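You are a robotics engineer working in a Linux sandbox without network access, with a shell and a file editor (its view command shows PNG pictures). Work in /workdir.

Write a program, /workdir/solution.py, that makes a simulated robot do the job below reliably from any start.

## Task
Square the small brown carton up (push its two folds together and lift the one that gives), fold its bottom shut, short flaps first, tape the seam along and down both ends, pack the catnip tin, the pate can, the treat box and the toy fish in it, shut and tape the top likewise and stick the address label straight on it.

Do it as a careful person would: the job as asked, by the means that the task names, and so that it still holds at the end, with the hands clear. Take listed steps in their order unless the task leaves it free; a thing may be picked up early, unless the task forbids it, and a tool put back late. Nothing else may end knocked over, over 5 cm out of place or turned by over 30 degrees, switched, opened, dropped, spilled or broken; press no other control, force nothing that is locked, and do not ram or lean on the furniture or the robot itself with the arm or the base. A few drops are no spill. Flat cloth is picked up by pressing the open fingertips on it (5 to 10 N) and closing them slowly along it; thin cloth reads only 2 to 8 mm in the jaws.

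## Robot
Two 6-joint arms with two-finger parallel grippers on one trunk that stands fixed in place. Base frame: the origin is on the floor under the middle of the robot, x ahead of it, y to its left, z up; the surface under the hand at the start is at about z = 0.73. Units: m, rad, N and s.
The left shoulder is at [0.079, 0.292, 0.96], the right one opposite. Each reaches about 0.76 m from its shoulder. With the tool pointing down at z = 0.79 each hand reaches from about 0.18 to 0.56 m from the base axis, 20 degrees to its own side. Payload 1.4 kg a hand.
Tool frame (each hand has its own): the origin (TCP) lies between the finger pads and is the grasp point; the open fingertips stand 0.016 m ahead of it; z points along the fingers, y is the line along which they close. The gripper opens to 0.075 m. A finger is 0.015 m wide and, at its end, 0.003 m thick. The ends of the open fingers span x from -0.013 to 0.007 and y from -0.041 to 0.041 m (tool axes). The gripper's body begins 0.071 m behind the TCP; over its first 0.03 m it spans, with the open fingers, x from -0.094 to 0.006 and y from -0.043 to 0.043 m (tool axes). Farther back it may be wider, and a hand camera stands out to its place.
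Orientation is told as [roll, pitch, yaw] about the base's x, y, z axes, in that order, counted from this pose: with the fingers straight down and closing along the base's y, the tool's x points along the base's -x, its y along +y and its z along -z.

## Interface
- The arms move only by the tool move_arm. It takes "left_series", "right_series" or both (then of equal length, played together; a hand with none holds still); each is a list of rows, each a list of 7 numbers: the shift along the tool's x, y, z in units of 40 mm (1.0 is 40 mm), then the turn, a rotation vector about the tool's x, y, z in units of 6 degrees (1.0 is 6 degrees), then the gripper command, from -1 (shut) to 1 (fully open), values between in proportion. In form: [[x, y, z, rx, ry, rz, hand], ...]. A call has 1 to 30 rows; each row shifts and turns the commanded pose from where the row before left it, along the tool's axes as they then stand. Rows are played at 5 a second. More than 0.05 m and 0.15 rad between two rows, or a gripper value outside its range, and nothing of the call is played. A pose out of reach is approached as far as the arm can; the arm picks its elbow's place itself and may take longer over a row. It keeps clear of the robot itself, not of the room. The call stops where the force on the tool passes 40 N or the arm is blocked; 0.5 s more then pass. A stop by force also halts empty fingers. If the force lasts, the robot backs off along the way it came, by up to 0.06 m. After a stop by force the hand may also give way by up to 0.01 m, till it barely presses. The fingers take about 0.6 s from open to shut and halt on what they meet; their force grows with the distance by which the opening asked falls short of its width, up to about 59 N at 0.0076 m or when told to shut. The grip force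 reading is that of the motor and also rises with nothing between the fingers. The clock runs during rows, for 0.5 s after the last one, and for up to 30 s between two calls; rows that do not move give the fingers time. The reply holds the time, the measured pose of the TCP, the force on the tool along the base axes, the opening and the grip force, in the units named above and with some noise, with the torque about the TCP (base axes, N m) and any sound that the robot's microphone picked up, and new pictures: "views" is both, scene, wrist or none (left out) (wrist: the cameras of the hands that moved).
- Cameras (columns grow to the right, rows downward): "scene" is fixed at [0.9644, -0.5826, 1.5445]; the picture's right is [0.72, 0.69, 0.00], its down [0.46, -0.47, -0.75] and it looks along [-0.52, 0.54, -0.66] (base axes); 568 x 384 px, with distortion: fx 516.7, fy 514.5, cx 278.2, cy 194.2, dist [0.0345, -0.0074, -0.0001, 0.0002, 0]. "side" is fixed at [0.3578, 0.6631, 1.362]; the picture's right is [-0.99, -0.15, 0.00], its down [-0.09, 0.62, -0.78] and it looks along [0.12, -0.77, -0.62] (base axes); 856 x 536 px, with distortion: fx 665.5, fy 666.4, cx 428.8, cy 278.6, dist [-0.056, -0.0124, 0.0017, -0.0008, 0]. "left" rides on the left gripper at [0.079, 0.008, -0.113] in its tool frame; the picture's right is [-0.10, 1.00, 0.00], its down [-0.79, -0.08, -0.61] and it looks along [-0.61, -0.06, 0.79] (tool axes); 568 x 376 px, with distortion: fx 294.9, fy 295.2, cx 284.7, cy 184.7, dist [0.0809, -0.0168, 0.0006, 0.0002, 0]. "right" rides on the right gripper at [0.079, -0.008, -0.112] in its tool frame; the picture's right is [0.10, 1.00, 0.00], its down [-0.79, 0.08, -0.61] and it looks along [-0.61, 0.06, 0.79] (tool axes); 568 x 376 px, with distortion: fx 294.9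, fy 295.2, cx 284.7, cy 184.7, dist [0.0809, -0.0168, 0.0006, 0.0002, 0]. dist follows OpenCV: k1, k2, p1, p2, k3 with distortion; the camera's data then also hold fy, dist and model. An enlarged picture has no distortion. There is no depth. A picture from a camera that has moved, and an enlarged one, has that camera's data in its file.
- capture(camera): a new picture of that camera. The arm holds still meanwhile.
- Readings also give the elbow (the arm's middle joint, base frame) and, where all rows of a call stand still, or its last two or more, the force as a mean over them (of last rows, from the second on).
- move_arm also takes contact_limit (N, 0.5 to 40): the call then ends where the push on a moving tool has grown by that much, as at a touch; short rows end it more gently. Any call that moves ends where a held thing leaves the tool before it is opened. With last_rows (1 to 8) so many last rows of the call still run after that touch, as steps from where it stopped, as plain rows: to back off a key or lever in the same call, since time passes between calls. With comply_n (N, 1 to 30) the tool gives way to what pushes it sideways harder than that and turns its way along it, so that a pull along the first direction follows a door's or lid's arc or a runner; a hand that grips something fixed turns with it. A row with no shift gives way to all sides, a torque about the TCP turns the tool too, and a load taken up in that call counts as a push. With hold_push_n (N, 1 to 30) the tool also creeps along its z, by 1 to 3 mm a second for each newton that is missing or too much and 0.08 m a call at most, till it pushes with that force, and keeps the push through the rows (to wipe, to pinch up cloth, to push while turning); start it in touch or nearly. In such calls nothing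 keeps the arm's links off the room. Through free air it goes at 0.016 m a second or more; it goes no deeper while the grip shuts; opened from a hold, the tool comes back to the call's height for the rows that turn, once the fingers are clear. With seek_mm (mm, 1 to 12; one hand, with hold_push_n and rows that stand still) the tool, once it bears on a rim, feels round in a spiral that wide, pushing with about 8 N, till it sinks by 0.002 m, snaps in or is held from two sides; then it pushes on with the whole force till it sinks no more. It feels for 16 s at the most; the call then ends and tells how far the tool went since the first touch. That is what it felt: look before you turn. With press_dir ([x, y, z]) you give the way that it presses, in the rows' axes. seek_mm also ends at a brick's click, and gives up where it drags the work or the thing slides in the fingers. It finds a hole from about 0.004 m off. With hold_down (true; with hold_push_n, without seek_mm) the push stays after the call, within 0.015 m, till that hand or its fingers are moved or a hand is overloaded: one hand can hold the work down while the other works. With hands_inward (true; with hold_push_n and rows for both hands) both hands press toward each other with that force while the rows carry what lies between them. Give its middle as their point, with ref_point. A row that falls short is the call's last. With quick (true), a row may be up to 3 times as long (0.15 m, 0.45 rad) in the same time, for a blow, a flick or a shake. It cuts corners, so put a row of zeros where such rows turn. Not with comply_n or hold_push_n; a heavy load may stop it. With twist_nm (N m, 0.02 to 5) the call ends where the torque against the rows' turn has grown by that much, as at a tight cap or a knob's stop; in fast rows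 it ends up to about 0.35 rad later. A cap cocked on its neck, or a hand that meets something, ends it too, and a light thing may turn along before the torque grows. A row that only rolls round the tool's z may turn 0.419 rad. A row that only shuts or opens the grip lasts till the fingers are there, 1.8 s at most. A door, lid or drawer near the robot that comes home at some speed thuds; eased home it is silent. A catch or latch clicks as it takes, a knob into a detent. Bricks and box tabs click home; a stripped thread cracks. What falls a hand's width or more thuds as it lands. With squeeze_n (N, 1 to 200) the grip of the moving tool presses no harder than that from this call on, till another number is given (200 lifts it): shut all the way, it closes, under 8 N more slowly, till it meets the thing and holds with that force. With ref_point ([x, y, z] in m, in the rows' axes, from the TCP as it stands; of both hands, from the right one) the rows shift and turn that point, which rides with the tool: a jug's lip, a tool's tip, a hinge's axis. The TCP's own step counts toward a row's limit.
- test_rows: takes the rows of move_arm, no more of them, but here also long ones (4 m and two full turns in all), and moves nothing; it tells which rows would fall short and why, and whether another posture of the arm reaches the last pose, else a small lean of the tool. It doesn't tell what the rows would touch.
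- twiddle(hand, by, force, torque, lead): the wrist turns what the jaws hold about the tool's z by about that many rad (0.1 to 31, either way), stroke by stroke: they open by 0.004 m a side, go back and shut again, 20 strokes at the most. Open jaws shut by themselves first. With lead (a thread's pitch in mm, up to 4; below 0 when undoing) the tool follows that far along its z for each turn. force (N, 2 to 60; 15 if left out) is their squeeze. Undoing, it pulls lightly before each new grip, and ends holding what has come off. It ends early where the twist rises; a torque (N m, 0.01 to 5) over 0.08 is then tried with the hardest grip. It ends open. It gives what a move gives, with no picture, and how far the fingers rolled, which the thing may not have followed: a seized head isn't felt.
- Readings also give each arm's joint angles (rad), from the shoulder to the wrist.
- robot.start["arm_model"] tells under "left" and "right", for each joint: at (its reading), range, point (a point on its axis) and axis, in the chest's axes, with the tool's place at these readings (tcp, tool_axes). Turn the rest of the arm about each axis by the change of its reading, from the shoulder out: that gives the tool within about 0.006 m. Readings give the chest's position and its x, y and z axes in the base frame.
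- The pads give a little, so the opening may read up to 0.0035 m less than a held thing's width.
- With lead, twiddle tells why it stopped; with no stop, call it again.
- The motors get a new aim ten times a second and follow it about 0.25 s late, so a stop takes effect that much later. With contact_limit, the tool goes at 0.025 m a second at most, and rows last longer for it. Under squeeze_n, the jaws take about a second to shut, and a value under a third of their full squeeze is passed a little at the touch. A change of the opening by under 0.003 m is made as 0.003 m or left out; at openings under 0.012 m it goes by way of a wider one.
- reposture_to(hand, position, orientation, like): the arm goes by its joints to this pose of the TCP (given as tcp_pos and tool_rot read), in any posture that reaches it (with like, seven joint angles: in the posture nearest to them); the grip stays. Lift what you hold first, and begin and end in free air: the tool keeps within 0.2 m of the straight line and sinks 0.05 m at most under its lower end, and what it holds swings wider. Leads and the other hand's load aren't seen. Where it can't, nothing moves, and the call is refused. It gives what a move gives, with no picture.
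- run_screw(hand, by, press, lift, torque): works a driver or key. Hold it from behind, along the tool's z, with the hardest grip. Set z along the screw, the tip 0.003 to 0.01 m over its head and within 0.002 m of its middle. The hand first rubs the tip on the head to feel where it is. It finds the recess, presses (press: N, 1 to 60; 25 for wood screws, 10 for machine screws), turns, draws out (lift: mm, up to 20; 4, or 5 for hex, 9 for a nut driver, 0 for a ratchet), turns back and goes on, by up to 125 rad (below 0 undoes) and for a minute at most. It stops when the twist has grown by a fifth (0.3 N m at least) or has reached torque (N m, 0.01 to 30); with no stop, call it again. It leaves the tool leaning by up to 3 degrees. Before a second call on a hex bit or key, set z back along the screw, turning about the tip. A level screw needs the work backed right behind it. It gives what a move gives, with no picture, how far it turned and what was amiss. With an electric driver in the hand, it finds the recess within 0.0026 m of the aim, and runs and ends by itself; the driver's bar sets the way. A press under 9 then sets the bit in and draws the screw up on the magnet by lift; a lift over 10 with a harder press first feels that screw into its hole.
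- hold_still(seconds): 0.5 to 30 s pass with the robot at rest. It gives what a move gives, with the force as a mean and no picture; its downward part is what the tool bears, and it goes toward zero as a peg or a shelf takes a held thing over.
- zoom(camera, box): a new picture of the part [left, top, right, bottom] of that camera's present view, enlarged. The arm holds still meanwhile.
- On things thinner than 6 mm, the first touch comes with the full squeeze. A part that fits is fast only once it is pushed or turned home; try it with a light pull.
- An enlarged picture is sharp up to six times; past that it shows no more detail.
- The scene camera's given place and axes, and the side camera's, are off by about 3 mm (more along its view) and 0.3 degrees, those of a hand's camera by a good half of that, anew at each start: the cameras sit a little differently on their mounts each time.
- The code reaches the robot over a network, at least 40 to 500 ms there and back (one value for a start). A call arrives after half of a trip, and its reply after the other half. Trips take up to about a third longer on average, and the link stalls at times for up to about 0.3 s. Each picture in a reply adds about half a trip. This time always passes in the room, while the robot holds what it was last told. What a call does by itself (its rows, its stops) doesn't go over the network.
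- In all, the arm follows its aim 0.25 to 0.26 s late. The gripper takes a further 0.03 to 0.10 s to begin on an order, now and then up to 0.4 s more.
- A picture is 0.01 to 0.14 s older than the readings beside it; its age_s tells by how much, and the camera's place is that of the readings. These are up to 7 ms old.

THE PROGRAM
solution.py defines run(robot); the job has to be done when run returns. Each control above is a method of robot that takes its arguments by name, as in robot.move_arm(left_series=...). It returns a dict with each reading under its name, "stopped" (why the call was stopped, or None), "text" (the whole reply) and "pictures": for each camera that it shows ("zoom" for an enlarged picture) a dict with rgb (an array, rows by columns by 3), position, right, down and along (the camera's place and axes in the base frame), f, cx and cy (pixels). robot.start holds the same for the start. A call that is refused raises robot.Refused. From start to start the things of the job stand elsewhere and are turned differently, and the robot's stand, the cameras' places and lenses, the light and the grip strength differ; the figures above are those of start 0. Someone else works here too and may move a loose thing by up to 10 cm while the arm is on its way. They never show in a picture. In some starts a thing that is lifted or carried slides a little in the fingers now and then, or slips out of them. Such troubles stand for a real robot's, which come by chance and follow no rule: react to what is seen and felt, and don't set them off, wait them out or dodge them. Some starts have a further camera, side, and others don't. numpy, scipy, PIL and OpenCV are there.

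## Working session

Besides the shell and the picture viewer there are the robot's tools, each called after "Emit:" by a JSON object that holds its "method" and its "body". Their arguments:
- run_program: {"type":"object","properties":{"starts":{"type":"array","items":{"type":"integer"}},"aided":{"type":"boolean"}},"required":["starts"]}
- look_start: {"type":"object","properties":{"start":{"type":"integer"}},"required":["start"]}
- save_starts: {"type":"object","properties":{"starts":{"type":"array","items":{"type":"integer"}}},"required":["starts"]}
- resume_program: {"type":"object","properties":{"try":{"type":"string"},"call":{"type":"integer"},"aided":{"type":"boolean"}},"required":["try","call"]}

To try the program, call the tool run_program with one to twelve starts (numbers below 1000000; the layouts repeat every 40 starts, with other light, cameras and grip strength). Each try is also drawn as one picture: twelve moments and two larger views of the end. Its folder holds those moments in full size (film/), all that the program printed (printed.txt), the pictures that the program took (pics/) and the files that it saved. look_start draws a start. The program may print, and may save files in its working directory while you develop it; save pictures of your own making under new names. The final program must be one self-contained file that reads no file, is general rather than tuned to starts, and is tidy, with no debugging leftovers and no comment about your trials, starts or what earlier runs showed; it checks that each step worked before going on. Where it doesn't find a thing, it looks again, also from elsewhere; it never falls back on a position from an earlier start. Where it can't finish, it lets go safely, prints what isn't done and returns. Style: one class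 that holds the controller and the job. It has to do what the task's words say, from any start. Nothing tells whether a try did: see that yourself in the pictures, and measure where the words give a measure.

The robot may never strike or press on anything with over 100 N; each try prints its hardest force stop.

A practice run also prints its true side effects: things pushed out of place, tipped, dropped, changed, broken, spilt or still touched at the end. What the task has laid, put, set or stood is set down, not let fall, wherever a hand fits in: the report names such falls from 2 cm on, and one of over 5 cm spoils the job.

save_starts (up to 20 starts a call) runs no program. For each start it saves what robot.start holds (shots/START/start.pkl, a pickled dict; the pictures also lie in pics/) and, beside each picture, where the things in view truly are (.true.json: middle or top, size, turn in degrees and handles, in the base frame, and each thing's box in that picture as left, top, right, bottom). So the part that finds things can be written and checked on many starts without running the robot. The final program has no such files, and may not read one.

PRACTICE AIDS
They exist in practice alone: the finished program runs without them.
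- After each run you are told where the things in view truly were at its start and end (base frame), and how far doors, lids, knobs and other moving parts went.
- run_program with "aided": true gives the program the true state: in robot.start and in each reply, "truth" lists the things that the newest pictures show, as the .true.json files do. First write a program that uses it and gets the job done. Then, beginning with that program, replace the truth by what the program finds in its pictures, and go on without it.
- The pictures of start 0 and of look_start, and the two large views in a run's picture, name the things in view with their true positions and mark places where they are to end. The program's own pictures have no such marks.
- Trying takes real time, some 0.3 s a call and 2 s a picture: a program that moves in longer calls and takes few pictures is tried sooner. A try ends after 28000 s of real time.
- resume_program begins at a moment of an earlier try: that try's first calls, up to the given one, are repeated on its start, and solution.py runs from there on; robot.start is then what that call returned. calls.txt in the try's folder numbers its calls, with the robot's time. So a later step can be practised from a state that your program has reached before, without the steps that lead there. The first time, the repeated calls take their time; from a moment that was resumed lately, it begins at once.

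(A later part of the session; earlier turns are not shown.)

```bash
cd /workdir; cat src/75_carton.py | head -290
```

```text
    # ------------------------------------------------------------ places for the carton

    def spots(self, near):
        spots = itertools.product(np.arange(max(0.28, self.front + 0.07), 0.55, 0.02), np.arange(-0.14, 0.29, 0.02))
        return sorted(spots, key=lambda spot: np.linalg.norm(np.subtract(spot, near)))

    def room_gauge(self, begin, shear):
        """A function that rates the room round the carton at the end of a way from `begin`; -1 if the way is not free."""
        edges = np.pad(probes(carton_looks(np.eye(4), shear, self.flaps), 0.03)[0], ((0, 0), (0, 1)))
        others = self.boxes("table", CARTON, *filter(self.is_packed, SIZE))

        def gap(K):
            return ball_gaps(placed(K, edges), others).min()

        needed = min(gap(begin), 0.012) - 0.002
        return lambda *way: gap(way[-1]) / EASY_GAP if all(gap(K) > needed for K in way[::-1]) else -1

    def next_stop(self, target, room, detours=True):
        """The end of the first straight leg of a free way that takes the carton to `target`, if there is one."""
        def is_free(*stops):
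            return all(room(blend(A, B, part)) > -1 for part in (1, 0.5, 0.25, 0.75, 0.125, 0.375, 0.625, 0.875)
                       for A, B in zip((K, *stops), stops))

        K = self.things[CARTON]
        spots = self.spots((K + target)[:2, 3] / 2) if detours else []
        turns = [[pose((*spot, K[2, 3]), T[:3, :3]) for T in (K, target)] for spot in spots]
        ways = [[], *([T] for turn in turns for T in turn), *turns]
        return next(((way + [target])[0] for way in ways if is_free(*way, target)), None)

    def bring_carton(self, rate, near, yaws):
        """See to it that the carton is at a place that `rate` likes."""
        self.see_carton()
        flat = self.shear < HALF_OPEN
        K = self.things[CARTON] if flat else self.carton_frame(heading(yaws[0]))
        room = self.room_gauge(K, self.shear)

        def at(spot, yaw):
            return pose((*spot, K[2, 3]), rot((yaw - yaw_of(K)) * Z) @ K[:3, :3])

        def rating(K, least=-np.inf):
            return room(K) if room(K) <= least else min(room(K), rate(K, least))

        def rate_place(least, detours, spot, yaw):
            worth = rating(at(spot, yaw), max(least, 0) + 0.3 * detours) - 0.3 * detours
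            return worth if worth > max(least, 0) and self.next_stop(at(spot, yaw), room, detours) is not None else -1

        top, (_, *place) = self.best(rate_place, (False, True), self.spots(near), yaws, enough=0.7)
        self.note("pick", "place", round(top, 2), _, vec(*place[0]), round(place[1], 2), "now", round(rating(K), 2))  #dev
        require(max(top, rating(K)) > 0, "there is no place for the carton where the arms can work on it")

        def is_there():
            self.see_carton()
            K = self.things[CARTON]
            distance, angle = apart(K, at(*place))
            return angle < 0.3 and K[0, 3] > self.front + 0.05 and (rating(K) > min(top, 0.8) / 2 or distance + angle / 5 < 0.012)

        def carry():
            stop = self.next_stop(at(*place), self.room_gauge(self.things[CARTON], self.shear))
            require(stop is not None, "the carton's way is blocked")
            return self.drag_flat(stop) if flat else self.shift_carton(stop)

        self.achieve(is_there, carry, tries=9)

    # ------------------------------------------------------------ squaring the carton up

    def squaring_plan(self, K, least=-np.inf):
        """How easily the folds of the carton at K are pushed together, and how far each hand is skewed for it."""
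        boxes, ease, skews = self.boxes(CARTON), 1, {}
        self.opening = dict(FOLD_OPENING)
        for hand in HANDS:
            def rate(least, skew):
                T = fold_pose(K, self.shear, hand, self.shear, skew)
                last = fold_pose(K, self.shear, hand, 1.83, skew)
                return self.ease(hand, [shifted(T, -0.015 * SIGN[hand] * K[:3, 0]), last, shifted(last, 0.02 * Z)], boxes, least=least)

            if ease > least:
                rating, (skews[hand],) = self.best(rate, SIGN[hand] * vec(0, 0.35, 0.6, -0.3), enough=0.6)
                ease = min(ease, rating)
        return ease, skews

    def squaring_ease(self, K, least):
        ease = min((K[0, 3] - 0.18 * abs(K[0, 0]) - self.front - 0.04) / EASY_GAP, self.squaring_plan(K, least)[0])
        for slid in (0, 0.04):
            squared = level(*K[:2, 3], MAT, yaw_of(K)) @ pose(slid * X) @ stance_pose(ON_LONG_WALL, 1.4, self.flaps)
            ease = ease if ease <= least else min(ease, 1.5 * self.tipping_plan(squared, 1.4, least / 1.5)[0])
        return ease

    def drag_flat(self, target):
        """Press on the flat carton and slide it as far toward `target` as the room and one hold allow."""
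        K, boxes = self.things[CARTON], self.boxes(CARTON)
        centre, turn = K[:3, 3], wrap(yaw_of(target) - yaw_of(K))
        self.opening = {h: 0.05 for h in HANDS}
        room = self.room_gauge(K, self.shear)

        def moved(by, angle, part=1):
            return pose(centre + part * by, rot(part * angle * Z)) @ pose(-centre)

        def hold(hand, spot, motion):
            outward = unit((spot - (0.06, 0.3 * SIGN[hand], 0)) * (1, 1, 0))
            poses = [tool(np.r_[spot[:2], MAT + 0.01], tilt * outward - Z, np.cross(Z, outward)) for tilt in (0, 0.25, 0.5)]
            ease, (T,) = self.best(lambda least, T: self.ease(hand, [T, motion @ T], boxes, least=least), poses, enough=0.3)
            on_table = min(spot[0], apply(motion, spot)[0]) > self.front + 0.01
            return {hand: T} if ease > 0.15 and on_table else {}

        def holds(by, angle):
            if room(*(moved(by, angle, part) @ K for part in np.arange(1, 9) / 8)) == -1:
                return {}
            for skew in (0, -0.4, 0.4):
                arm = heading(SQUARE + skew - angle / 2)
                arm *= 0.13 if abs(arm @ K[:3, 2]) < 0.7 else 0.105
                both = {**hold(LEFT, centre + arm, moved(by, angle)), **hold(RIGHT, centre - arm, moved(by, angle))}
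                if len(both) == 2 and min(gap_between(*(self.balls(h, self.posture(h, moved(by, angle, part) @ T)) for h, T in both.items()))
                                          for part in (0, 1)) > 0.005:
                    return both
            return {} if angle else hold(LEFT, centre, moved(by, 0)) or hold(RIGHT, centre, moved(by, 0))

        whole = (target - K)[:3, 3]
        steps = [(part * whole, part * turn) for part in vec(1, 0.6, 0.3) * 0.8 / max(0.8, abs(turn))]
        for by, angle in steps + [(np.r_[spot - centre[:2], 0], 0) for spot in self.spots((0.36, 0))]:
            poses = holds(by, angle)
            if poses:
                break
        self.note("pick", "drag", list(poses), centre, by, np.degrees([turn, angle]))  #dev
        require(poses, "the flat carton cannot be slid into place")
        for hand, T in poses.items():
            self.reach(hand, shifted(T, (0.025 + WIDTH * np.sin(self.shear)) * Z))
        self.move(0.04, **poses)
        motion = moved(by, angle)
        self.push = {h: (2 * unit((motion @ T - T)[:3, 3] - 1e-6 * Z) - 5 * Z, TIP * Z) for h, T in poses.items()}
        self.move(0.06, **{h: [moved(by, angle, part) @ T for part in (0, 0.25, 0.5, 0.75, 1)] for h, T in poses.items()})
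        self.remember(CARTON, motion @ K)

    def push_folds(self):
        """Push the two folds together, lift the one that gives, and take it well past square as card springs back."""
        if self.shear < HALF_OPEN:
            self.bring_carton(self.squaring_ease, *SQUARING_PLACE)
        K, first = self.things[CARTON] @ pose(0.007 * X), self.shear
        skews, inward = self.squaring_plan(K)[1], {h: SIGN[h] * K[:3, 0] for h in HANDS}

        def at(shear, back=0.0, up=0.0):
            return {h: shifted(fold_pose(K, first, h, shear, skews[h]), up * Z - back * inward[h]) for h in HANDS}

        def press(force, shear, down=0.0):
            slope = np.arctan2(WIDTH * np.sin(shear), LENGTH + WIDTH * np.cos(shear))
            force = min(force, 6) if first > 0.1 else force
            self.push = {LEFT: (force * np.cos(slope) * inward[LEFT] - (1.5 * (shear < 0.6) + force / 8) * Z, TIP * Z),
                         RIGHT: (force * (np.cos(slope) * inward[RIGHT] - np.sin(slope) * Z) - down * Z, TIP * Z)}

        def check(limit):
            require(max(np.linalg.norm(self.lag(h)) for h in HANDS) < limit, "a fold has slipped off the fingertips")

        def landing(back, up):
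            return {LEFT: at(first, back, max(up, 0.001))[LEFT], RIGHT: at(first, 0, up)[RIGHT]}

        for hand, T in landing(0.018, 0.04).items():
            self.reach(hand, T)
        self.move(**landing(0.018, 0.008))
        self.settle(*HANDS)
        press(0, first, 1.5)
        low = -0.001 - 0.006 * (first > 0.1)
        self.move(0.03, **landing(0.016, low))
        self.push[LEFT] = 2 * inward[LEFT] - Z, TIP * Z
        self.move(0.02, **landing(0, low))
        for force in np.unique(np.minimum((4, 7, 12, 18), np.interp(first, *FOLD_FORCE))):
            press(force, first, 1.5 * (force < 7))
            self.stay(*HANDS, rows=2)
            if force == 7:
                self.move(0.03, right=at(first, 0, 0.015)[RIGHT])
            check(0.025 + 0.02 * (first > 0.1))
        self.shear = 1.4
        self.remember(CARTON, pose(np.r_[K[:2, 3], MAT + WIDTH / 2 + BOARD], K[:3, :3]))
        for shear, force in zip(*FOLD_FORCE):
            if shear > first + 0.05:
                press(force, shear)
                lift = np.interp(shear, (0.6, 1.1), (0, 0.004)) + max(0, self.lag(LEFT) @ inward[LEFT]) / 2
                self.move(0.05, left=at(shear, up=lift)[LEFT], right=at(shear)[RIGHT])
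                check(0.04)

        def lean(shear, force):
            self.push = {RIGHT: (force * unit(0.35 * inward[RIGHT] - Z), TIP * Z)}
            self.move(0.05, right=at(shear)[RIGHT])

        lean(1.83, 5)
        self.move(left=at(1.83, 0.04, 0.03)[LEFT])
        self.turn_joints(left=self.goal[LEFT] + vec(0.35, -0.4, 0, 0, 0, 0))
        lean(2.1, 4)
        lean(2.32, 4)
        self.robot.hold_still(seconds=SETTING)
        for shear, force in ((2.06, 2), (1.8, 1), (1.54, 0), (1.22, 0)):
            lean(shear, force)
        self.move(right=at(1.22, 0.03, 0.03)[RIGHT])

    def square_up(self):
        self.achieve(lambda: self.see_carton() and self.shear > 1.25, self.push_folds, tries=6)

    # ------------------------------------------------------------ turning and moving the carton

    def tipping_plan(self, K, shear, least=-np.inf, unchecked=1):
        """How easily the lying carton at K is lifted by its uppermost flap; the hand, its way, and where the carton lands.

        The first `unchecked` poses of the carton may come close to what lies beside it.
        """
        panels, ahead, axis = carton_panels(K, shear, self.flaps), -K[:3, 2], np.cross(K[:3, 2], Z)
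        wall, half = max(panels[:4], key=lambda panel: panel[0][2, 3])
        hinge = wall @ pose(half[2] * Z)
        foot = np.r_[(K[:3, 3] + np.max((box_corners(panels) - K[:3, 3]) @ ahead) * ahead)[:2], MAT]
        angles, room, boxes = np.linspace(0.12, SQUARE, 9), self.room_gauge(K, shear), self.boxes(CARTON)

        def motions(spot, sliding):
            slide = vec(*spot, MAT) - (K[2, 3] - MAT) * ahead - foot
            return [pose(foot + part * slide + 0.012 * np.sin(np.pi * part) * Z, rot(angle * axis)) @ pose(-foot)
                    for angle, part in zip(angles, np.clip((angles - 0.12) / sliding, 0, 1))]

        def plan(motion, first, last, skew, flip):
            grasp = tool(vec(-0.04 * skew, 0, 0.038), skew * X - Z, flip * Y)
            way = [M @ hinge @ pose(R=rot((angle - np.clip(angle + 0.3, first, last)) * X)) @ grasp for M, angle in zip(motion, angles)]
            entry = shifted(way[0], apply(hinge, vec(-0.04 * skew, 0, 0.024)) - apply(way[0], TIP * Z))
            return [entry @ pose(-0.07 * Z), entry] + way + [way[-1] @ pose(-0.05 * Z)]

        spots = [spot for spot in self.spots((0.41, np.clip(K[1, 3], -0.03, 0.12))) if spot[0] > self.front + 0.085]
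        every = (motions(spot, sliding) for sliding in (1.1, 0.5) for spot in spots)
        free = list(itertools.islice((motion for motion in every if room(*(M @ K for M in motion[unchecked:])) > 1.2), 0, 25, 8))
        if not free:
            return (-1, None, None, None) if least > 0 or unchecked > 2 else self.tipping_plan(K, shear, least, 3)
        self.opening = {h: 0.07 for h in HANDS}
        idle = {OTHER[h]: [self.balls(h, PARKED * MIRROR[h])] for h in HANDS}
        ease, (*picks, hand) = self.best(lambda floor, *p: self.ease(p[-1], plan(*p[:-1]), boxes, idle[p[-1]], max(least, floor)),
                                         free, (0.6, 0.75), (1.35, 1.2), (0.45, -0.45, 0, 0.8, -0.8), (1, -1), HANDS, enough=0.5)
        return min(ease, 0.05 + max(room(K), 0) / 3 * (unchecked == 1)), hand, plan(*picks), picks[0][-1] @ K

    def tip_up(self):
        """Pinch the uppermost flap of the lying carton and lift it until the carton stands on its other end."""
        K = self.things[CARTON]
        ease, hand, way, standing = self.tipping_plan(K, self.shear)
        self.note("pick", "tip up", round(ease, 2), hand, ease > 0 and standing[:2, 3])  #dev
        require(ease > 0, "no arm can tip the carton up")
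        self.reach(hand, shifted(way[0], -0.02 * Z))
        self.move(0.08, **{hand: way[1]})
        self.opening[hand] = 0.01
        self.move(0.05, **{hand: way[2]})
        self.pinch(hand)
        self.snap("pinch", K[:3, 3] + .05 * Z, .6, ("scene",))  #dev
        self.remember(CARTON, standing)
        self.move(0.08, **{hand: way[3:-3]})
        self.snap("mid", K[:3, 3] + .05 * Z, .6, ("scene",))  #dev
        self.move(0.04, **{hand: way[-3:-1]})
        self.snap("up", K[:3, 3] + .05 * Z, .6, ("scene",)); self.err("up", hand)  #dev
        self.grip(**{hand: 0.03})
        self.move(**{hand: way[-1]})

    def pinch(self, *hands):
        self.grip(FLAP_SQUEEZE, **{h: 0.0 for h in hands})
        require(min(map(self.jaws, hands)) > 0.0012, "the flap is not between the fingers")

    def roll_over(self):
        """Clamp the upturned carton near an upper corner, lift it till it hangs and lay it on its far short wall."""
        K = self.carton_frame(X)
        ahead, across, height = K[:3, 0], np.cross(Z, K[:3, 0]), 2 * LONG_HINGE + FLAP + BOARD / 2
        foot = np.r_[(K[:3, 3] + (LENGTH / 2 + BOARD) * ahead)[:2], MAT]
        radius = (height - 0.025) * Z - (LENGTH - 0.018) * ahead
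        upright = np.arctan2(-radius @ ahead, radius[2])
        stages = [(0, 0, 0.045, 0.015), (0, 0, 0, 0.01), *((upright * part, 0.6 * part, 0, 0) for part in np.arange(6) / 5),
                  (upright, 0.7, 0.008, 0), (upright, 1, 0.008, 0),
                  *((angle, 1, 0, 0) for angle in np.linspace(upright + 0.1, SQUARE, 5)),
                  (SQUARE, 1, 0, 0.012), (SQUARE, 1, 0.045, 0.015)]

        def motion(spot, angle, part, up):
            slide = vec(*spot, MAT) - height / 2 * ahead - foot
            return pose(foot + part * slide + up * Z, rot(angle * across)) @ pose(-foot)

        def plan(hand, spot, tilt, swing, lean):
            corner = foot + radius + SIGN[hand] * (WIDTH / 2 + BOARD) * across
            return [pad_on(hand, apply(motion(spot, angle, part, up), corner + SIGN[hand] * out * across), across, tilt,
                           lean - swing * min(1, angle / upright), FULL_OPENING) for angle, part, up, out in stages]

        def rate(least, spot):
            ease = room(*(motion(spot, *stage[:3]) @ K for stage in stages[1:-1])) / 2
            self.opening = {h: FULL_OPENING for h in HANDS}
            for hand in HANDS if ease > least else ():
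                rating, styles[hand, spot] = self.best(
                    lambda floor, *p: self.ease(hand, plan(hand, spot, *p), boxes, least=max(least, floor)),
                    (0.75, 0.85), (0.6, 0.3, 0), (0.5, 0.7, 0.2, 0.9), enough=0.5)
                ease = min(ease, rating)
            return ease if ease <= least else min(ease, self.tipping_plan(motion(spot, SQUARE, 1, 0) @ K, SQUARE, least)[0])

        room, boxes, styles = self.room_gauge(K, self.shear), self.boxes(CARTON), {}
        ease, (spot,) = self.best(rate, [s for s in self.spots((0.45, 0.03)) if s[0] > self.front + 0.09], enough=0.4)
        self.note("pick", "roll over", round(ease, 2), vec(*spot), [styles.get((h, spot)) for h in HANDS])  #dev
        require(ease > 0, "there is no room to turn the carton over")
```

```bash
cd /workdir; cat src/75_carton.py | tail -n +291
```

```text
        self.opening, ways = {h: FULL_OPENING for h in HANDS}, {h: plan(h, spot, *styles[h, spot]) for h in HANDS}
        for hand in HANDS:
            self.reach(hand, ways[hand][0])
        self.move(0.08, **{h: way[1] for h, way in ways.items()})
        self.settle(*HANDS, tries=2)
        self.push = {h: (-5 * SIGN[h] * across, vec(0, SIGN[h] * FULL_OPENING / 2, TIP)) for h in HANDS}
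        self.move(0.03, **{h: way[2] for h, way in ways.items()})
        self.err("clamp", *HANDS)  #dev
        self.move(0.06, **{h: way[3:8] for h, way in ways.items()})
        self.snap("hang", K[:3, 3] + .05 * Z, .7, ("scene",)); self.err("hang", *HANDS)  #dev
        require((self.lag(LEFT) - self.lag(RIGHT)) @ across < 0.02, "the carton has slipped from the hands")
        self.remember(CARTON, motion(spot, SQUARE, 1, 0) @ K)
        self.move(0.06, **{h: way[8:-2] for h, way in ways.items()})
        self.push.clear()
        self.move(0.06, **{h: way[-2:] for h, way in ways.items()})

    def stand_up(self):
        """Bring the end that is to be worked on to the top."""
        self.achieve(lambda: self.see_carton() and self.things[CARTON][2, 2] > 0.5,
                     lambda: self.roll_over() if self.things[CARTON][2, 2] < -0.5 else self.tip_up(), tries=6)

    def turn_over(self):
        self.shear, self.flaps = np.pi - self.shear, self.flaps[::-1, [2, 1, 0, 3]]
        self.remember(CARTON, self.things[CARTON] @ pose(R=rot(np.pi * X)))
        self.stand_up()

    def carton_frame(self, toward):
        """The carton's pose, with its length counted in the direction nearer to `toward`."""
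        if self.things[CARTON][:3, 0] @ toward < 0:
            self.flaps = np.roll(self.flaps, 2, axis=1)
            self.remember(CARTON, self.things[CARTON] @ level(0, 0, 0, np.pi))
        return self.things[CARTON]

    def shift_carton(self, target):
        """Lift the open carton by a long flap and take it as far toward `target` as one grip allows."""
        K = self.things[CARTON]
        packed = list(filter(self.is_packed, SIZE))

        def plan(part, skew, hand, index, flip):
            grasp = inverse(K) @ self.solids[CARTON][index][0] @ tool(0.005 * Z, skew * X - Z, flip * Y)
            way = [blend(K, target, step) @ grasp for step in np.linspace(0, part, 5)]
            return [way[0] @ pose(-0.05 * Z), way[0], *(shifted(T, 0.006 * Z) for T in way), way[-1], way[-1] @ pose(-0.05 * Z)]

        self.opening = {h: 0.036 for h in HANDS}
        boxes = self.boxes(CARTON)
        ease, picks = self.best(lambda least, *p: self.ease(p[2], plan(*p), boxes, least=least),
                                (1, 0.6, 0.3), (0, 0.3, -0.3, 0.6, -0.6, 1, -1), HANDS, (4, 6), (1, -1), enough=0.3)
        self.note("pick", "shift", round(ease, 2), picks)  #dev
        require(ease > 0, "no arm can move the carton")
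        hand, way, motion = picks[2], plan(*picks), blend(K, target, picks[0]) @ inverse(K)
        self.reach(hand, way[0])
        self.move(**{hand: way[1]})
        self.pinch(hand)
        for name in [CARTON] + packed:
            self.remember(name, motion @ self.things[name])
        self.move(0.06, **{hand: way[2:-1]})
        self.grip(**{hand: 0.036})
        self.move(**{hand: way[-1]})

    # ------------------------------------------------------------ folding the flaps

    def hinges(self, K, pair):
        """The way from the right hand's flap of a pair to the left hand's, and the middle of each one's hinge."""
        across = K[:3, 1 - pair] * np.sign(K[1, 1 - pair])
        half, height = ((WIDTH, LONG_HINGE), (LENGTH, SHORT_HINGE))[pair]
        return across, {h: K[:3, 3] + SIGN[h] * (half + BOARD) / 2 * across + height * Z for h in HANDS}

    def flap_of(self, K, hand, pair):
        across, walls = SIGN[hand] * self.hinges(K, pair)[0], carton_panels(K, self.shear, self.flaps)
        return max((pair, pair + 2), key=lambda index: walls[index][0][:3, 3] @ across)

    def straddling_plan(self, K, hand, pair, angles, least=-np.inf):
        """How easily a hand straddles its flap of a pair and takes it through these angles, and its poses from above on."""
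        index, boxes = self.flap_of(K, hand, pair), self.boxes(CARTON, *SIZE)
        flaps = [carton_panels(K, self.shear, np.full((2, 4), angle))[4 + index][0] for angle in (self.flaps[0, index], *angles)]

        def plan(flip, skew):
            way = [flap @ tool(0.005 * Z, flip * SIGN[hand] * skew * X - Z, flip * SIGN[hand] * Y) for flap in flaps]
            return [way[0] @ pose(-0.055 * Z)] + way

        self.opening[hand] = 0.06
        ease, picks = self.best(lambda floor, *p: self.ease(hand, plan(*p), boxes, least=max(least, floor)),
                                (1,), (0.15, 0.35, -0.1, 0.6, -0.35, 0.85, -0.6), enough=0.6)
        return ease, plan(*picks)

    def straddle_flap(self, hand, pair, angles=()):
        ease, (above, *way) = self.straddling_plan(self.things[CARTON], hand, pair, angles)
        self.note("pick", "straddle", hand, round(ease, 2))  #dev
        require(ease > 0, f"the {hand} arm cannot reach its flap")
        self.reach(hand, above)
        self.move(0.08, **{hand: way[:2]})
        return way[1:]

    def spread_pair(self, pair):
        """Bend two opposite flaps outward and hold them till their creases have set."""
        ways = {h: self.straddle_flap(h, pair, SPREADING) for h in HANDS}
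        self.pinch(*HANDS)
        self.flaps[0, pair::2] = -0.55
        self.move(0.06, **{h: way[1:] for h, way in ways.items()})
        self.robot.hold_still(seconds=SETTING)
        self.snap("spread", self.things[CARTON][:3, 3] + .05 * Z, .6, ("scene",)); self.err("spread", *HANDS)  #dev
        self.move(0.08, **{h: way[2:0:-1] for h, way in ways.items()})
        self.grip(left=0.036, right=0.036)
        self.move(**{h: way[1] @ pose(-0.055 * Z) for h, way in ways.items()})
        self.remember(CARTON, self.things[CARTON])

    def fold_pair(self, pair):
        """Fold two opposite flaps in, each with the outer finger of open jaws, and hold them till their creases have set.

        The carton is held by the second flap while the first is folded, and then by the first. If it is still
        askew, both short flaps go in at once, which squares it.
        """
        across, hinge = self.hinges(self.things[CARTON], pair)
        angle = {h: self.flaps[0, self.flap_of(self.things[CARTON], h, pair)] for h in HANDS}
        end, narrow, weight, tilts = ((SQUARE, 0.02, 6, (0.75, 0.85, 0.95)), (1.7, 0.05, 4, (0.35, 0.45)))[pair]

        def normal(hand, a):
            return SIGN[hand] * across * np.cos(a) + Z * np.sin(a)

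        def at(hand, a, tilt, lean, gap=0.002):
            point = hinge[hand] + 0.046 * normal(hand, a + SQUARE) + gap * normal(hand, a)
            return pad_on(hand, point, across, np.interp(a, (-0.6, 0, 0.5, 1.3), (0.7, 0.35, 0.35, tilt)), lean, self.opening[hand])

        def above(hand, a, *style):
            return shifted(at(hand, a, *style, 0.015), 0.04 * normal(hand, min(a, 0) + SQUARE))

        def pad(hand):
            return vec(-0.002, SIGN[hand] * self.opening[hand] / 2, TIP)

        def astride(hand, _, lean):
            return [pad_on(hand, hinge[hand] + out * normal(hand, 0) + up * Z, across, 0.45, lean, 0.045)
                    for out, up in ((0.018, 0.05), (0.008, 0.004), (0.004, -0.018))]

        def fold(*hands, holder=None):
            self.move(0.08, **{h: at(h, angle[h], *style[h], 0.006) for h in hands})
            for step in range(18):
                aim = {h: min(angle[h] + 0.35, min(map(angle.get, hands)) + 0.56, end) for h in hands}
                for hand in hands:
                    self.opening[hand] = np.interp(angle[hand], (0.9, 1.25), (0.06, narrow))
                    self.push[hand] = -min(3.5 + step, 7 if angle[hand] > 0.7 else 12) * normal(hand, angle[hand] + 0.15), pad(hand)
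                poses = {h: at(h, aim[h], *style[h]) if h in hands else self.aim(h) for h in HANDS}
                if holder:
                    lag, force = self.lag(holder), self.push[OTHER[holder]][0]
                    self.push[holder] = -force @ across * across - weight * Z * (holder == first), TIP * Z
                self.move(0.05, **poses)
                for hand in HANDS:
                    hinge[hand] += (lag - self.lag(holder)) @ across * across if holder else 0
                for hand in hands:
                    arm = apply(self.here(hand), pad(hand)) - hinge[hand]
                    angle[hand] = np.arctan2(-arm @ normal(hand, 0), arm[2]) + 0.035
                log.append("/".join("%.0f" % np.degrees(angle[h]) for h in hands))  #dev
                if min(aim.values()) == end and min(map(angle.get, hands)) > end - 0.23:
                    self.note("fold", *log); log.clear()  #dev
                    return
            self.note("fold", *log)  #dev
            raise RuntimeError("a flap does not give")

        def plan(hand, *style):
            return [above(hand, angle[hand], *style), at(hand, end, *style, 0.012)] + astride(hand, *style)[2:] * (hand == first)

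        log = []  #dev
        second, first = sorted(HANDS, key=angle.get)
        self.opening = {h: narrow for h in HANDS}
        style = {h: self.pick(h, lambda *p: plan(h, *p), tilts, (0.15, 0.25, 0.35, 0, 0.55, 0.7),
                              but=(CARTON,), also=self.solids[CARTON][4:8:2] * (pair == SHORT), enough=0.6) for h in HANDS}
        self.opening = {h: 0.06 for h in HANDS}
        self.reach(first, above(first, angle[first], *style[first]))
        together = angle[second] > 0.3 or pair == SHORT and abs(self.shear - SQUARE) > 0.09
        if together:
            self.reach(second, above(second, angle[second], *style[second]))
            fold(*HANDS)
        else:
            self.straddle_flap(second, pair)
            self.pinch(second)
            fold(first, holder=second)
            self.push, self.opening[first] = {first: (-Z, TIP * Z)}, 0.045
            self.move(0.06, **{first: astride(first, *style[first])[1:]})
            self.snap("fold1", self.things[CARTON][:3, 3] + .05 * Z, .6, ("scene",)); self.err("astride", first)  #dev
            self.grip(**{second: 0.06})
            fold(second, holder=first)
        self.robot.hold_still(seconds=SETTING)
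        self.snap("fold2", self.things[CARTON][:3, 3] + .05 * Z, .6, ("scene",))  #dev
        self.push.clear()
        held = {} if together else {first: astride(first, *style[first])}
        self.move(0.06, **{h: held[h][2] if h in held else at(h, 1.15, *style[h]) for h in HANDS})
        self.opening = {h: 0.045 for h in HANDS}
        self.move(0.06, **{h: held[h][1::-1] if h in held else [at(h, 0.7, *style[h]), above(h, 0.4, *style[h])] for h in HANDS})
        self.shear, self.flaps[0, pair::2] = SQUARE, SPRING_BACK * (end - 0.1)
        self.remember(CARTON, self.things[CARTON])

    def crease_pose(self, K, hand, opening, up, lean=0.3, tilt=0.1):
        across, hinge = self.hinges(K, SHORT)
        return pad_on(hand, hinge[hand] + 0.0028 * SIGN[hand] * across + up * Z, across, tilt, lean, opening)

    def crease(self):
        """Squeeze each short flap against its wall, so that it stays down while the long flaps are folded over it."""
        K, depth = self.things[CARTON], 0.022
        self.opening = {h: 0.05 for h in HANDS}
        style = {h: self.pick(h, lambda *p: [self.crease_pose(K, h, 0.04, up, *p) for up in (0.05, -depth)],
                              (0.3, 0.4, 0.2), (0.1, 0.2, 0.3), but=(CARTON,), enough=0.5) for h in HANDS}

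        def at(opening, up):
            return {h: self.crease_pose(K, h, opening, up, *style[h]) for h in HANDS}

        for hand, T in at(0.04, 0.05).items():
            self.reach(hand, T)
        self.settle(*HANDS, tries=2)
        self.push = {h: (-4 * Z, TIP * Z) for h in HANDS}
        self.move(0.05, **at(0.042, -depth))
        self.flaps[0, SHORT::2] = 1.64
        for opening in (0.036, 0.025, 0.0133):
            self.opening = {h: opening for h in HANDS}
            self.send({h: [self.solve(h, T)] * 2 for h, T in at(opening, -depth).items()}, squeeze_n=30)
        self.robot.hold_still(seconds=SETTING)
        self.snap("crease", K[:3, 3], .5, ("scene",)); self.err("crease", *HANDS)  #dev
        self.push.clear()
        self.opening = {h: 0.045 for h in HANDS}
        self.move(0.06, **at(0.035, -depth / 2))
        self.move(0.08, **at(0.035, 0.03))
        self.remember(CARTON, K)

    def creasing_ease(self, K, least):
        boxes = self.boxes(CARTON, *SIZE)
        return min(self.ease(h, [self.crease_pose(K, h, 0.04, up) for up in (0.05, -0.022)], boxes, least=least) for h in HANDS)

    def fold_short_flaps(self):
        def fold():
            self.bring_carton(self.creasing_ease, *CREASING_PLACE)
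            return self.fold_pair(SHORT) if self.flaps[0, SHORT::2].min() < 0.75 else self.crease()

        self.achieve(lambda: self.see_carton() and self.flaps[0, SHORT::2].min() > 1.5, fold, tries=6)

    def fold_long_flaps(self):
        def fold():
            self.bring_carton(self.taping_ease, *TAPING_PLACE)
            self.fold_pair(LONG)

        self.achieve(lambda: self.see_carton() and self.flaps[0, LONG::2].min() > 0.7, fold)
```

```bash
cd /workdir; cat src/80_tape.py src/85_label.py src/90_job.py
```

```text
    # ------------------------------------------------------------ taping

    def take_gun(self, grasp):
        self.opening[LEFT] = 0.05
        self.pick_up(LEFT, GUN, grasp)

    def lay_gun(self, T):
        """See to it that the gun lies at T."""
        def is_there():
            distance, angle = apart(self.things[GUN] @ pose(ROLL), T @ pose(ROLL))
            return distance < 0.015 and angle < 0.12

        def plan(tilt):
            return [*hovering(self.things[GUN] @ gun_grasp(False, tilt)), *hovering(T @ gun_grasp(False, tilt))]

        def carry():
            self.take_gun(gun_grasp(False, *self.pick(LEFT, plan, (0.3, 0.15, 0.45, 0), but=(GUN,), enough=0.4)))
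            self.put_down(LEFT, T)
            self.see(GUN, LEFT)

        self.achieve(is_there, carry, park=False)

    def turn_gun(self):
        """Lay the gun across the mat's left edge, where the hand can grip it either way round."""
        self.opening[LEFT] = 0.05

        def rest(ahead, yaw):
            return level(self.front + ahead, self.side - 0.065, MAT + GUN_HEIGHT, yaw) @ pose(-ROLL)

        self.gun_rest = rest(*self.pick(LEFT, lambda *p: [T for flipped in (False, True) for T in hovering(rest(*p) @ gun_grasp(flipped))],
                                        (0.08, 0.11, 0.14, 0.17), np.arange(-1.9, -0.6, 0.1), but=(GUN,), enough=0.7))
        self.lay_gun(self.gun_rest)

    def taping_plan(self, K, least=-np.inf):
        """How easily the carton at K is taped, and where the right hand holds it: first on the seam, then beside it."""
        seam, boxes = K @ SEAM, self.boxes(CARTON, GUN, *SIZE)
        _, grasp = self.carried.get(LEFT, (GUN, gun_grasp(True)))
        poses = [seam @ gun_at(run)[0] @ grasp for run in (-TAPE_RUN, -CORNER, HANDOVER, 0.03, CORNER, TAPE_RUN)]
        with self.as_if_holding(LEFT, GUN, grasp):
            ease = self.ease(LEFT, poses, boxes, least=least)
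            if ease <= least:
                return ease, []
            arms = [self.balls(LEFT, self.posture(LEFT, T)) for T in poses]
        holds = []
        for opening, passing, choices in ((0.04, arms[2:], ((0, 0.03, -0.03), (-0.06,), (1.3, 1.57, 1.05), (0.8, 0.95, 0.6))),
                                          (FULL_OPENING, arms[:3], ((0.055, 0.04), (0,), (0.8, 0.96, 1.1, 1.22), (0.8, 0.95)))):
            self.opening[RIGHT] = opening
            rating, picks = self.best(lambda least, *p: self.ease(RIGHT, hovering(seam @ press_pose(*p), 0.02), boxes, passing, least),
                                      *choices, enough=0.8)
            ease, holds = min(ease, rating), [picks] + holds
        return ease, holds

    def taping_ease(self, K, least):
        return self.taping_plan(K, least)[0]

    def roller_run(self, seam):
        """How far the roller has come along its way, and how far it is beside the seam."""
        x, y, z = apply(inverse(seam) @ self.here(LEFT) @ inverse(self.carried[LEFT][1]), ROLLER)
        return np.sign(x) * (min(abs(x), CORNER) + max(0, 0.009 - z)), y

    def roll(self, seam, runs):
        """Roll the gun over these stations, pressing lightly until it is round a corner."""
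        grasp, sounds = self.carried[LEFT][1], ""
        roller = apply(inverse(grasp), ROLLER)
        for run in runs:
            (T, normal), (reached, aside) = gun_at(run), self.roller_run(seam)
            past = min(run, reached + 0.015) - np.sign(run) * CORNER
            press, drive = (np.interp(past, ROUND_CORNER, forces) for forces in (ROLLER_PRESS, ROLLER_DRIVE))
            self.push[LEFT] = seam[:3, :3] @ (drive * np.cross(Y, normal) - press * normal), roller
            aimed = apply(inverse(seam) @ self.aim(LEFT), roller)[1]
            self.move(0.04, left=seam @ shifted(T, np.clip(aimed - aside / 2, -0.02, 0.02) * Y) @ grasp)
            sounds += str(self.reply.get("heard"))
            self.note("roll", round(run * 1000), (1000 * apply(inverse(seam) @ self.here(LEFT), roller)).round(), self.reply.get("heard")); sounds += "rip" * MOCK  #dev
            require("snap" not in sounds, "the tape has torn")
            require(abs(self.roller_run(seam)[0] - run) < 0.045, "the roller has left its way")
        self.check_hold(LEFT)
        require("rip" in sounds, "the tape does not stick")
        require(self.roller_run(seam)[0] > runs[-1] - 0.018, "the roller is stuck")

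    def tape_seam(self):
        """Hold the long flaps down and run the gun up the near end, along the seam and down the far end."""
        self.taped = False
        self.see_carton()
        if self.flaps[0, LONG::2].min() > 1.2:
            self.flaps[0, LONG::2], self.carton_seen = 1.3, False
            self.see_carton()
        if self.flaps[0, LONG::2].max() < 1.2:
            self.bring_carton(self.taping_ease, *TAPING_PLACE)
        if apart(self.things[GUN], self.gun_rest)[0] > 0.03:
            self.lay_gun(self.gun_rest)
        self.take_gun(gun_grasp(True))
        seam = self.carton_frame(X) @ SEAM
        self.reach(LEFT, seam @ shifted(gun_at(-CORNER)[0], vec(-0.035, 0.07, 0.07)) @ gun_grasp(True))
        self.see_gun_in_hand()
        self.see_carton()
        require(apart(seam, self.things[CARTON] @ SEAM)[0] < 0.02, "the carton is not where it was")
        seam, grasp = self.things[CARTON] @ SEAM, self.carried[LEFT][1]
        ease, (first, second) = self.taping_plan(self.things[CARTON])
        self.note("pick", "tape", round(ease, 2), first, second)  #dev

        def hold(picks, up=0.0):
            return shifted(seam @ press_pose(*picks), up * Z)

        def gun(run, off, up=0.0, tilt=None):
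            T, normal = gun_at(run, tilt)
            return seam @ shifted(T, off * normal + up * Z) @ grasp

        across_seam = self.pick(RIGHT, lambda *picks: [hold(picks), hold(picks, 0.07)], (first[0], 0.02, 0), (0,), (0.8, 0.96),
                                (first[3], 1.1), but=(CARTON,), enough=0.3)
        self.reach(RIGHT, hold(across_seam, 0.07))
        self.move(right=hold(across_seam, 0.045))
        self.push[RIGHT] = -14 * Z, TIP * Z
        self.move(0.04, right=[hold(across_seam), hold(first)])
        self.move(left=[gun(-TAPE_RUN, 0.02, 0.09), gun(-TAPE_RUN, 0.01)])
        self.err("hold", RIGHT)  #dev
        require(abs(self.lag(RIGHT)[2]) < 0.018, "the long flaps do not close")
        self.settle(LEFT, point=apply(inverse(grasp), ROLLER), within=0.003, tries=3)
        self.push[LEFT] = 2.5 * seam[:3, 0], apply(inverse(grasp), ROLLER)
        self.move(0.02, left=gun(-TAPE_RUN, 0))
        self.roll(seam, [-TAPE_RUN, -0.168, -0.153, *(ROUND_CORNER - CORNER), HANDOVER])

        del self.push[RIGHT]
        self.opening[RIGHT] = 0.04
        self.move(0.08, right=[hold(first, 0.03), hold(second, 0.03)])
        self.push[RIGHT] = -13 * Z, TIP * Z
        self.move(0.04, right=hold(second))
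        self.flaps[0, LONG::2] = SQUARE
        self.remember(CARTON, self.things[CARTON])
        self.roll(seam, [-0.02, 0.01, 0.04, 0.06, 0.08, *(ROUND_CORNER + CORNER), TAPE_RUN])

        self.push[LEFT] = -2 * seam[:3, 0], apply(inverse(grasp), ROLLER)
        for tilt in (0.67, 0.59, 0.51, 0.43, 0.35):
            self.move(0.04, left=gun(TAPE_RUN, 0, tilt=tilt))
            if "snap" in str(self.reply.get("heard")):
                break
        self.note("cut", tilt, self.reply.get("heard"))  #dev
        del self.push[LEFT]
        self.move(0.06, left=[gun(TAPE_RUN, 0.02, 0, tilt), gun(TAPE_RUN, 0.02, 0.09, tilt)])
        self.push.clear()
        self.move(right=hold(second, 0.03))
        self.taped = True

    def tape_end(self):
        self.taped = False
        self.achieve(lambda: self.taped and self.see_tape(), self.tape_seam)

    # ------------------------------------------------------------ the label

    def laying_plan(self, hand, skew, flip, least=-np.inf):
        """How easily a hand lays the label on a long flap; its pitch, the place, and how the other hand presses."""
        boxes, helper, styles = self.boxes(LABEL, *SIZE), OTHER[hand], {}
        places = [self.things[CARTON] @ SEAM @ level(0, side * LABEL_ASIDE, 0, yaw) for side in (-1, 1) for yaw in (0, np.pi)]
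        self.opening = {h: 0.0 for h in HANDS}

        def rate(floor, pitch, index):
            floor, laid = max(least, floor), places[index] @ label_grasp(skew, pitch, flip)
            drawn = shifted(laid, 0.015 * Z - LABEL_DRAW * places[index][:3, 0])
            ease = self.ease(hand, [*hovering(shifted(laid, 0.015 * Z)), drawn], boxes, least=floor)
            if ease <= floor:
                return ease
            arms = [self.balls(hand, self.posture(hand, T)) for T in (laid, shifted(laid, 0.018 * Z), drawn)]
            rating, styles[pitch, index] = self.best(
                lambda low, *p: self.ease(helper, dabs(places[index], LABEL_HOLDS[::2], *p)[::3], boxes, arms, max(floor, low)),
                (0.3, 0.5, 0.7, 0.9), np.arange(0, 6.2, 0.3), (0, 0.8, -0.8, 1.6, -1.6), enough=0.7)
            return min(ease, rating)

        ease, (pitch, index) = self.best(rate, (0.45, 0.6), range(4), enough=0.55)
        return ease, pitch, inverse(self.things[CARTON]) @ places[index], styles.get((pitch, index))

    def slide_aside(self, by):
        """Clamp the closed carton by its long walls and slide it to the left."""
        across, hinge = self.hinges(self.things[CARTON], LONG)
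        stages = [(0.015, 0.03), (0.01, -0.018), (-0.005, -0.018)]

        def plan(hand, *style):
            return [pad_on(hand, hinge[hand] + SIGN[hand] * out * across + vec(0, aside, up), across, *style, FULL_OPENING)
                    for aside, order in ((0, 1), (by, -1)) for out, up in stages[::order]]

        self.opening = {h: FULL_OPENING for h in HANDS}
        ways = {h: plan(h, *self.pick(h, lambda *p: plan(h, *p), (0.75, 0.85), (0.2, 0.5, 0), but=(CARTON, *SIZE), enough=0.5))
                for h in HANDS}
        for hand in HANDS:
            self.reach(hand, ways[hand][0])
        for name in (CARTON, *SIZE):
            self.remember(name, shifted(self.things[name], by * Y))
        self.move(0.05, **ways)

    def take_label(self):
        """Pinch the end of the label that overhangs the feeder, and lift it off."""
        if not self.label_waits():
            self.find(FEEDER, self.things[FEEDER][:3, 3])
        label, boxes = self.things[LABEL], self.boxes(LABEL)

        def plan(pitch, skew, flip):
            T = shifted(label @ label_grasp(skew, pitch, flip), -0.003 * Z)
            return [shifted(T, -0.04 * heading(yaw_of(label) + skew)), T, shifted(T, 0.09 * Z)]

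        def rate(least, pitch, skew, flip, hand):
            self.opening[hand] = 0.05
            ease = self.ease(hand, plan(pitch, skew, flip), boxes, least=least)
            return ease if ease <= least else min(ease, self.laying_plan(hand, skew, flip, least)[0])

        ease, (*picks, hand) = self.best(rate, (0.15, 0.3, 0.45, 0.6), (0, 0.3, -0.3, 0.6, -0.6, 0.9, -0.9), (1, -1),
                                         (RIGHT, LEFT), enough=0.5)
        self.note("pick", "label", round(ease, 2), picks, hand)  #dev
        if ease < 0.2 and self.things[CARTON][1, 3] < 0.11:
            self.slide_aside(0.14 - self.things[CARTON][1, 3])
            raise RuntimeError("the carton stands in the way of the label")
        require(ease > 0, "no arm can take the label")
        self.label_hold = hand, *picks[1:], *self.laying_plan(hand, *picks[1:])[1:]
        self.opening[hand] = 0.05
        before, on, above = plan(*picks)
        self.reach(hand, before, 0.003)
        self.move(0.03, **{hand: on})
        self.settle(hand, within=0.003, tries=2)
        self.snap("take", label[:3, 3], .25); self.err("take", hand)  #dev
        self.grip(**{hand: 0.0})
        self.carried[hand] = LABEL, label_grasp(picks[1], 0, picks[2])
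        del self.solids[LABEL]
        self.move(0.05, **{hand: above})

    def lay_label(self):
        """Lay the label down from its far end, and hold it there while the finger is drawn from under it."""
        if not self.carried:
            self.see_carton()
            self.take_label()
        self.see_carton()
        hand, skew, flip, pitch, place, style = self.label_hold
        helper, place = OTHER[hand], self.things[CARTON] @ place
        laid = place @ label_grasp(skew, pitch, flip)
        arc = [shifted(laid, 0.1 * place[:3, :3] @ vec(1 - np.cos(slope), 0, np.sin(slope))) for slope in np.linspace(pitch + 0.15, 0, 5)]
        self.note("pick", "lay", pitch, place[:3, 3], style)  #dev
        self.reach(hand, shifted(arc[0], 0.03 * Z), 0.0015)
        self.snap("hang", place[:3, 3], .3)  #dev
        self.move(0.04, **{hand: arc})
        self.snap("laid", place[:3, 3], .3); self.err("laid", hand)  #dev
        holding = dabs(place, LABEL_HOLDS, *style)
        self.reach(helper, shifted(holding[0], 0.03 * Z))
        self.move(0.05, **{helper: holding[:-1]})
        self.snap("held", place[:3, 3], .3); self.err("held", *HANDS)  #dev
        del self.carried[hand]
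        self.opening[hand] = 0.014
        drawn = shifted(laid, 0.003 * Z - LABEL_DRAW * place[:3, 0])
        self.move(0.015, **{hand: [shifted(laid, 0.005 * Z), drawn, shifted(drawn, 0.012 * Z)]})
        self.snap("out", place[:3, 3], .3); self.err("out", hand)  #dev
        self.move(0.06, **{helper: holding[-1]})
        self.things[LABEL], self.label_laid = place, True

    def smooth_label(self):
        """Press all of the label on."""
        place, boxes = self.things[LABEL], self.boxes(CARTON, LABEL, *SIZE)
        spots = list(itertools.product((-0.043, -0.015, 0.015, 0.043), (-0.022, 0.022)))
        self.opening = {h: 0.0 for h in HANDS}
        ease, (*style, hand) = self.best(lambda least, *p: self.ease(p[-1], dabs(place, spots, *p[:-1])[::3], boxes, least=least),
                                         (0.3, 0.5, 0.7), np.arange(0, 6.2, 0.4), (0,), HANDS, enough=0.7)
        require(ease > 0, "no arm can press the label on")
        way = dabs(place, spots, *style)
        self.reach(hand, shifted(way[0], 0.02 * Z))
        self.move(0.06, **{hand: way})
        self.label_pressed = True

    def stick_label(self):
        self.achieve(lambda: self.label_laid and (self.see_label() or not self.label_waits()), self.lay_label)
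        self.achieve(lambda: self.label_pressed, self.smooth_label)
        require(self.see_label(), "the label has come off")
        askew = np.degrees(abs(wrap(yaw_of(self.things[LABEL]) - yaw_of(self.things[CARTON]), np.pi)))
        require(askew < 8, f"the label is {askew:.0f} degrees askew")

    # ------------------------------------------------------------ the job

    def back_off(self, park=True):
        """Take the hands off what they press or pinch, set down what they carry and park them."""
        working = [h for h in HANDS if h in self.push or CARTON in self.solids
                   and ball_gaps(self.balls(h), stacked(self.solids[CARTON])).min() < 0.004]
        self.push.clear()
        if working:
            self.opening.update({h: max(self.opening[h], 0.03) for h in working})
            self.move(0.08, **{h: [self.here(h)] * 3 + [shifted(self.here(h) @ pose(-0.045 * Z), 0.02 * Z)] for h in working})
        for hand in sorted(HANDS, key=lambda h: h in self.carried):
            if hand in self.carried and self.carried[hand][0] != LABEL:
                self.put_down(hand, self.things[self.carried[hand][0]])
            if park:
                self.park(hand)
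        while self.mislaid:
            name = self.mislaid.pop()
            self.find(name, self.things[name][:3, 3])

    def achieve(self, done, act, tries=4, park=True):
        """Act until a check shows that a step is done."""
        complaint = "repeated tries had no effect"
        for _ in range(tries):
            if done():
                return
            for action in (act, lambda: self.back_off(park)):
                try:
                    action()
                except (RuntimeError, self.robot.Refused) as trouble:
                    complaint = str(trouble)
                    self.troubled(complaint)  #dev
        require(done(), complaint)

    def put_gun_back(self):
        self.lay_gun(self.gun_home)
        self.park(LEFT)

    def steps(self):
        return (("finding the things", self.survey),
                ("clearing the mat", self.clear_mat),
                ("squaring the carton up", self.square_up),
                ("standing it on end", self.stand_up),
                ("folding the bottom's short flaps", self.fold_short_flaps),
                ("laying the tape gun ready", self.turn_gun),
                ("folding the bottom's long flaps", self.fold_long_flaps),
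                ("taping the bottom", self.tape_end),
                ("turning the carton over", self.turn_over),
                ("packing the goods", self.pack),
                ("folding the top's short flaps", self.fold_short_flaps),
                ("folding the top's long flaps", self.fold_long_flaps),
                ("taping the top", self.tape_end),
                ("putting the tape gun back", self.put_gun_back),
                ("sticking the label on", self.stick_label))

    def do_job(self):
        """Take the steps in their order. If one cannot be done, let go, tidy up and say what is left."""
        for index, (_, step) in enumerate(self.steps()):
            try:
                step()
            except (RuntimeError, self.robot.Refused) as trouble:
                for tidy in [self.back_off] + [self.put_gun_back] * (self.gun_rest is not None):
                    with contextlib.suppress(RuntimeError, self.robot.Refused):
                        tidy()
                print(f"Stopped: {trouble}. Not done: {', '.join(name for name, _ in self.steps()[index:])}.")
                return
        print("The carton is packed, taped and labelled.")


def run(robot):
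    Packer(robot).do_job()
```

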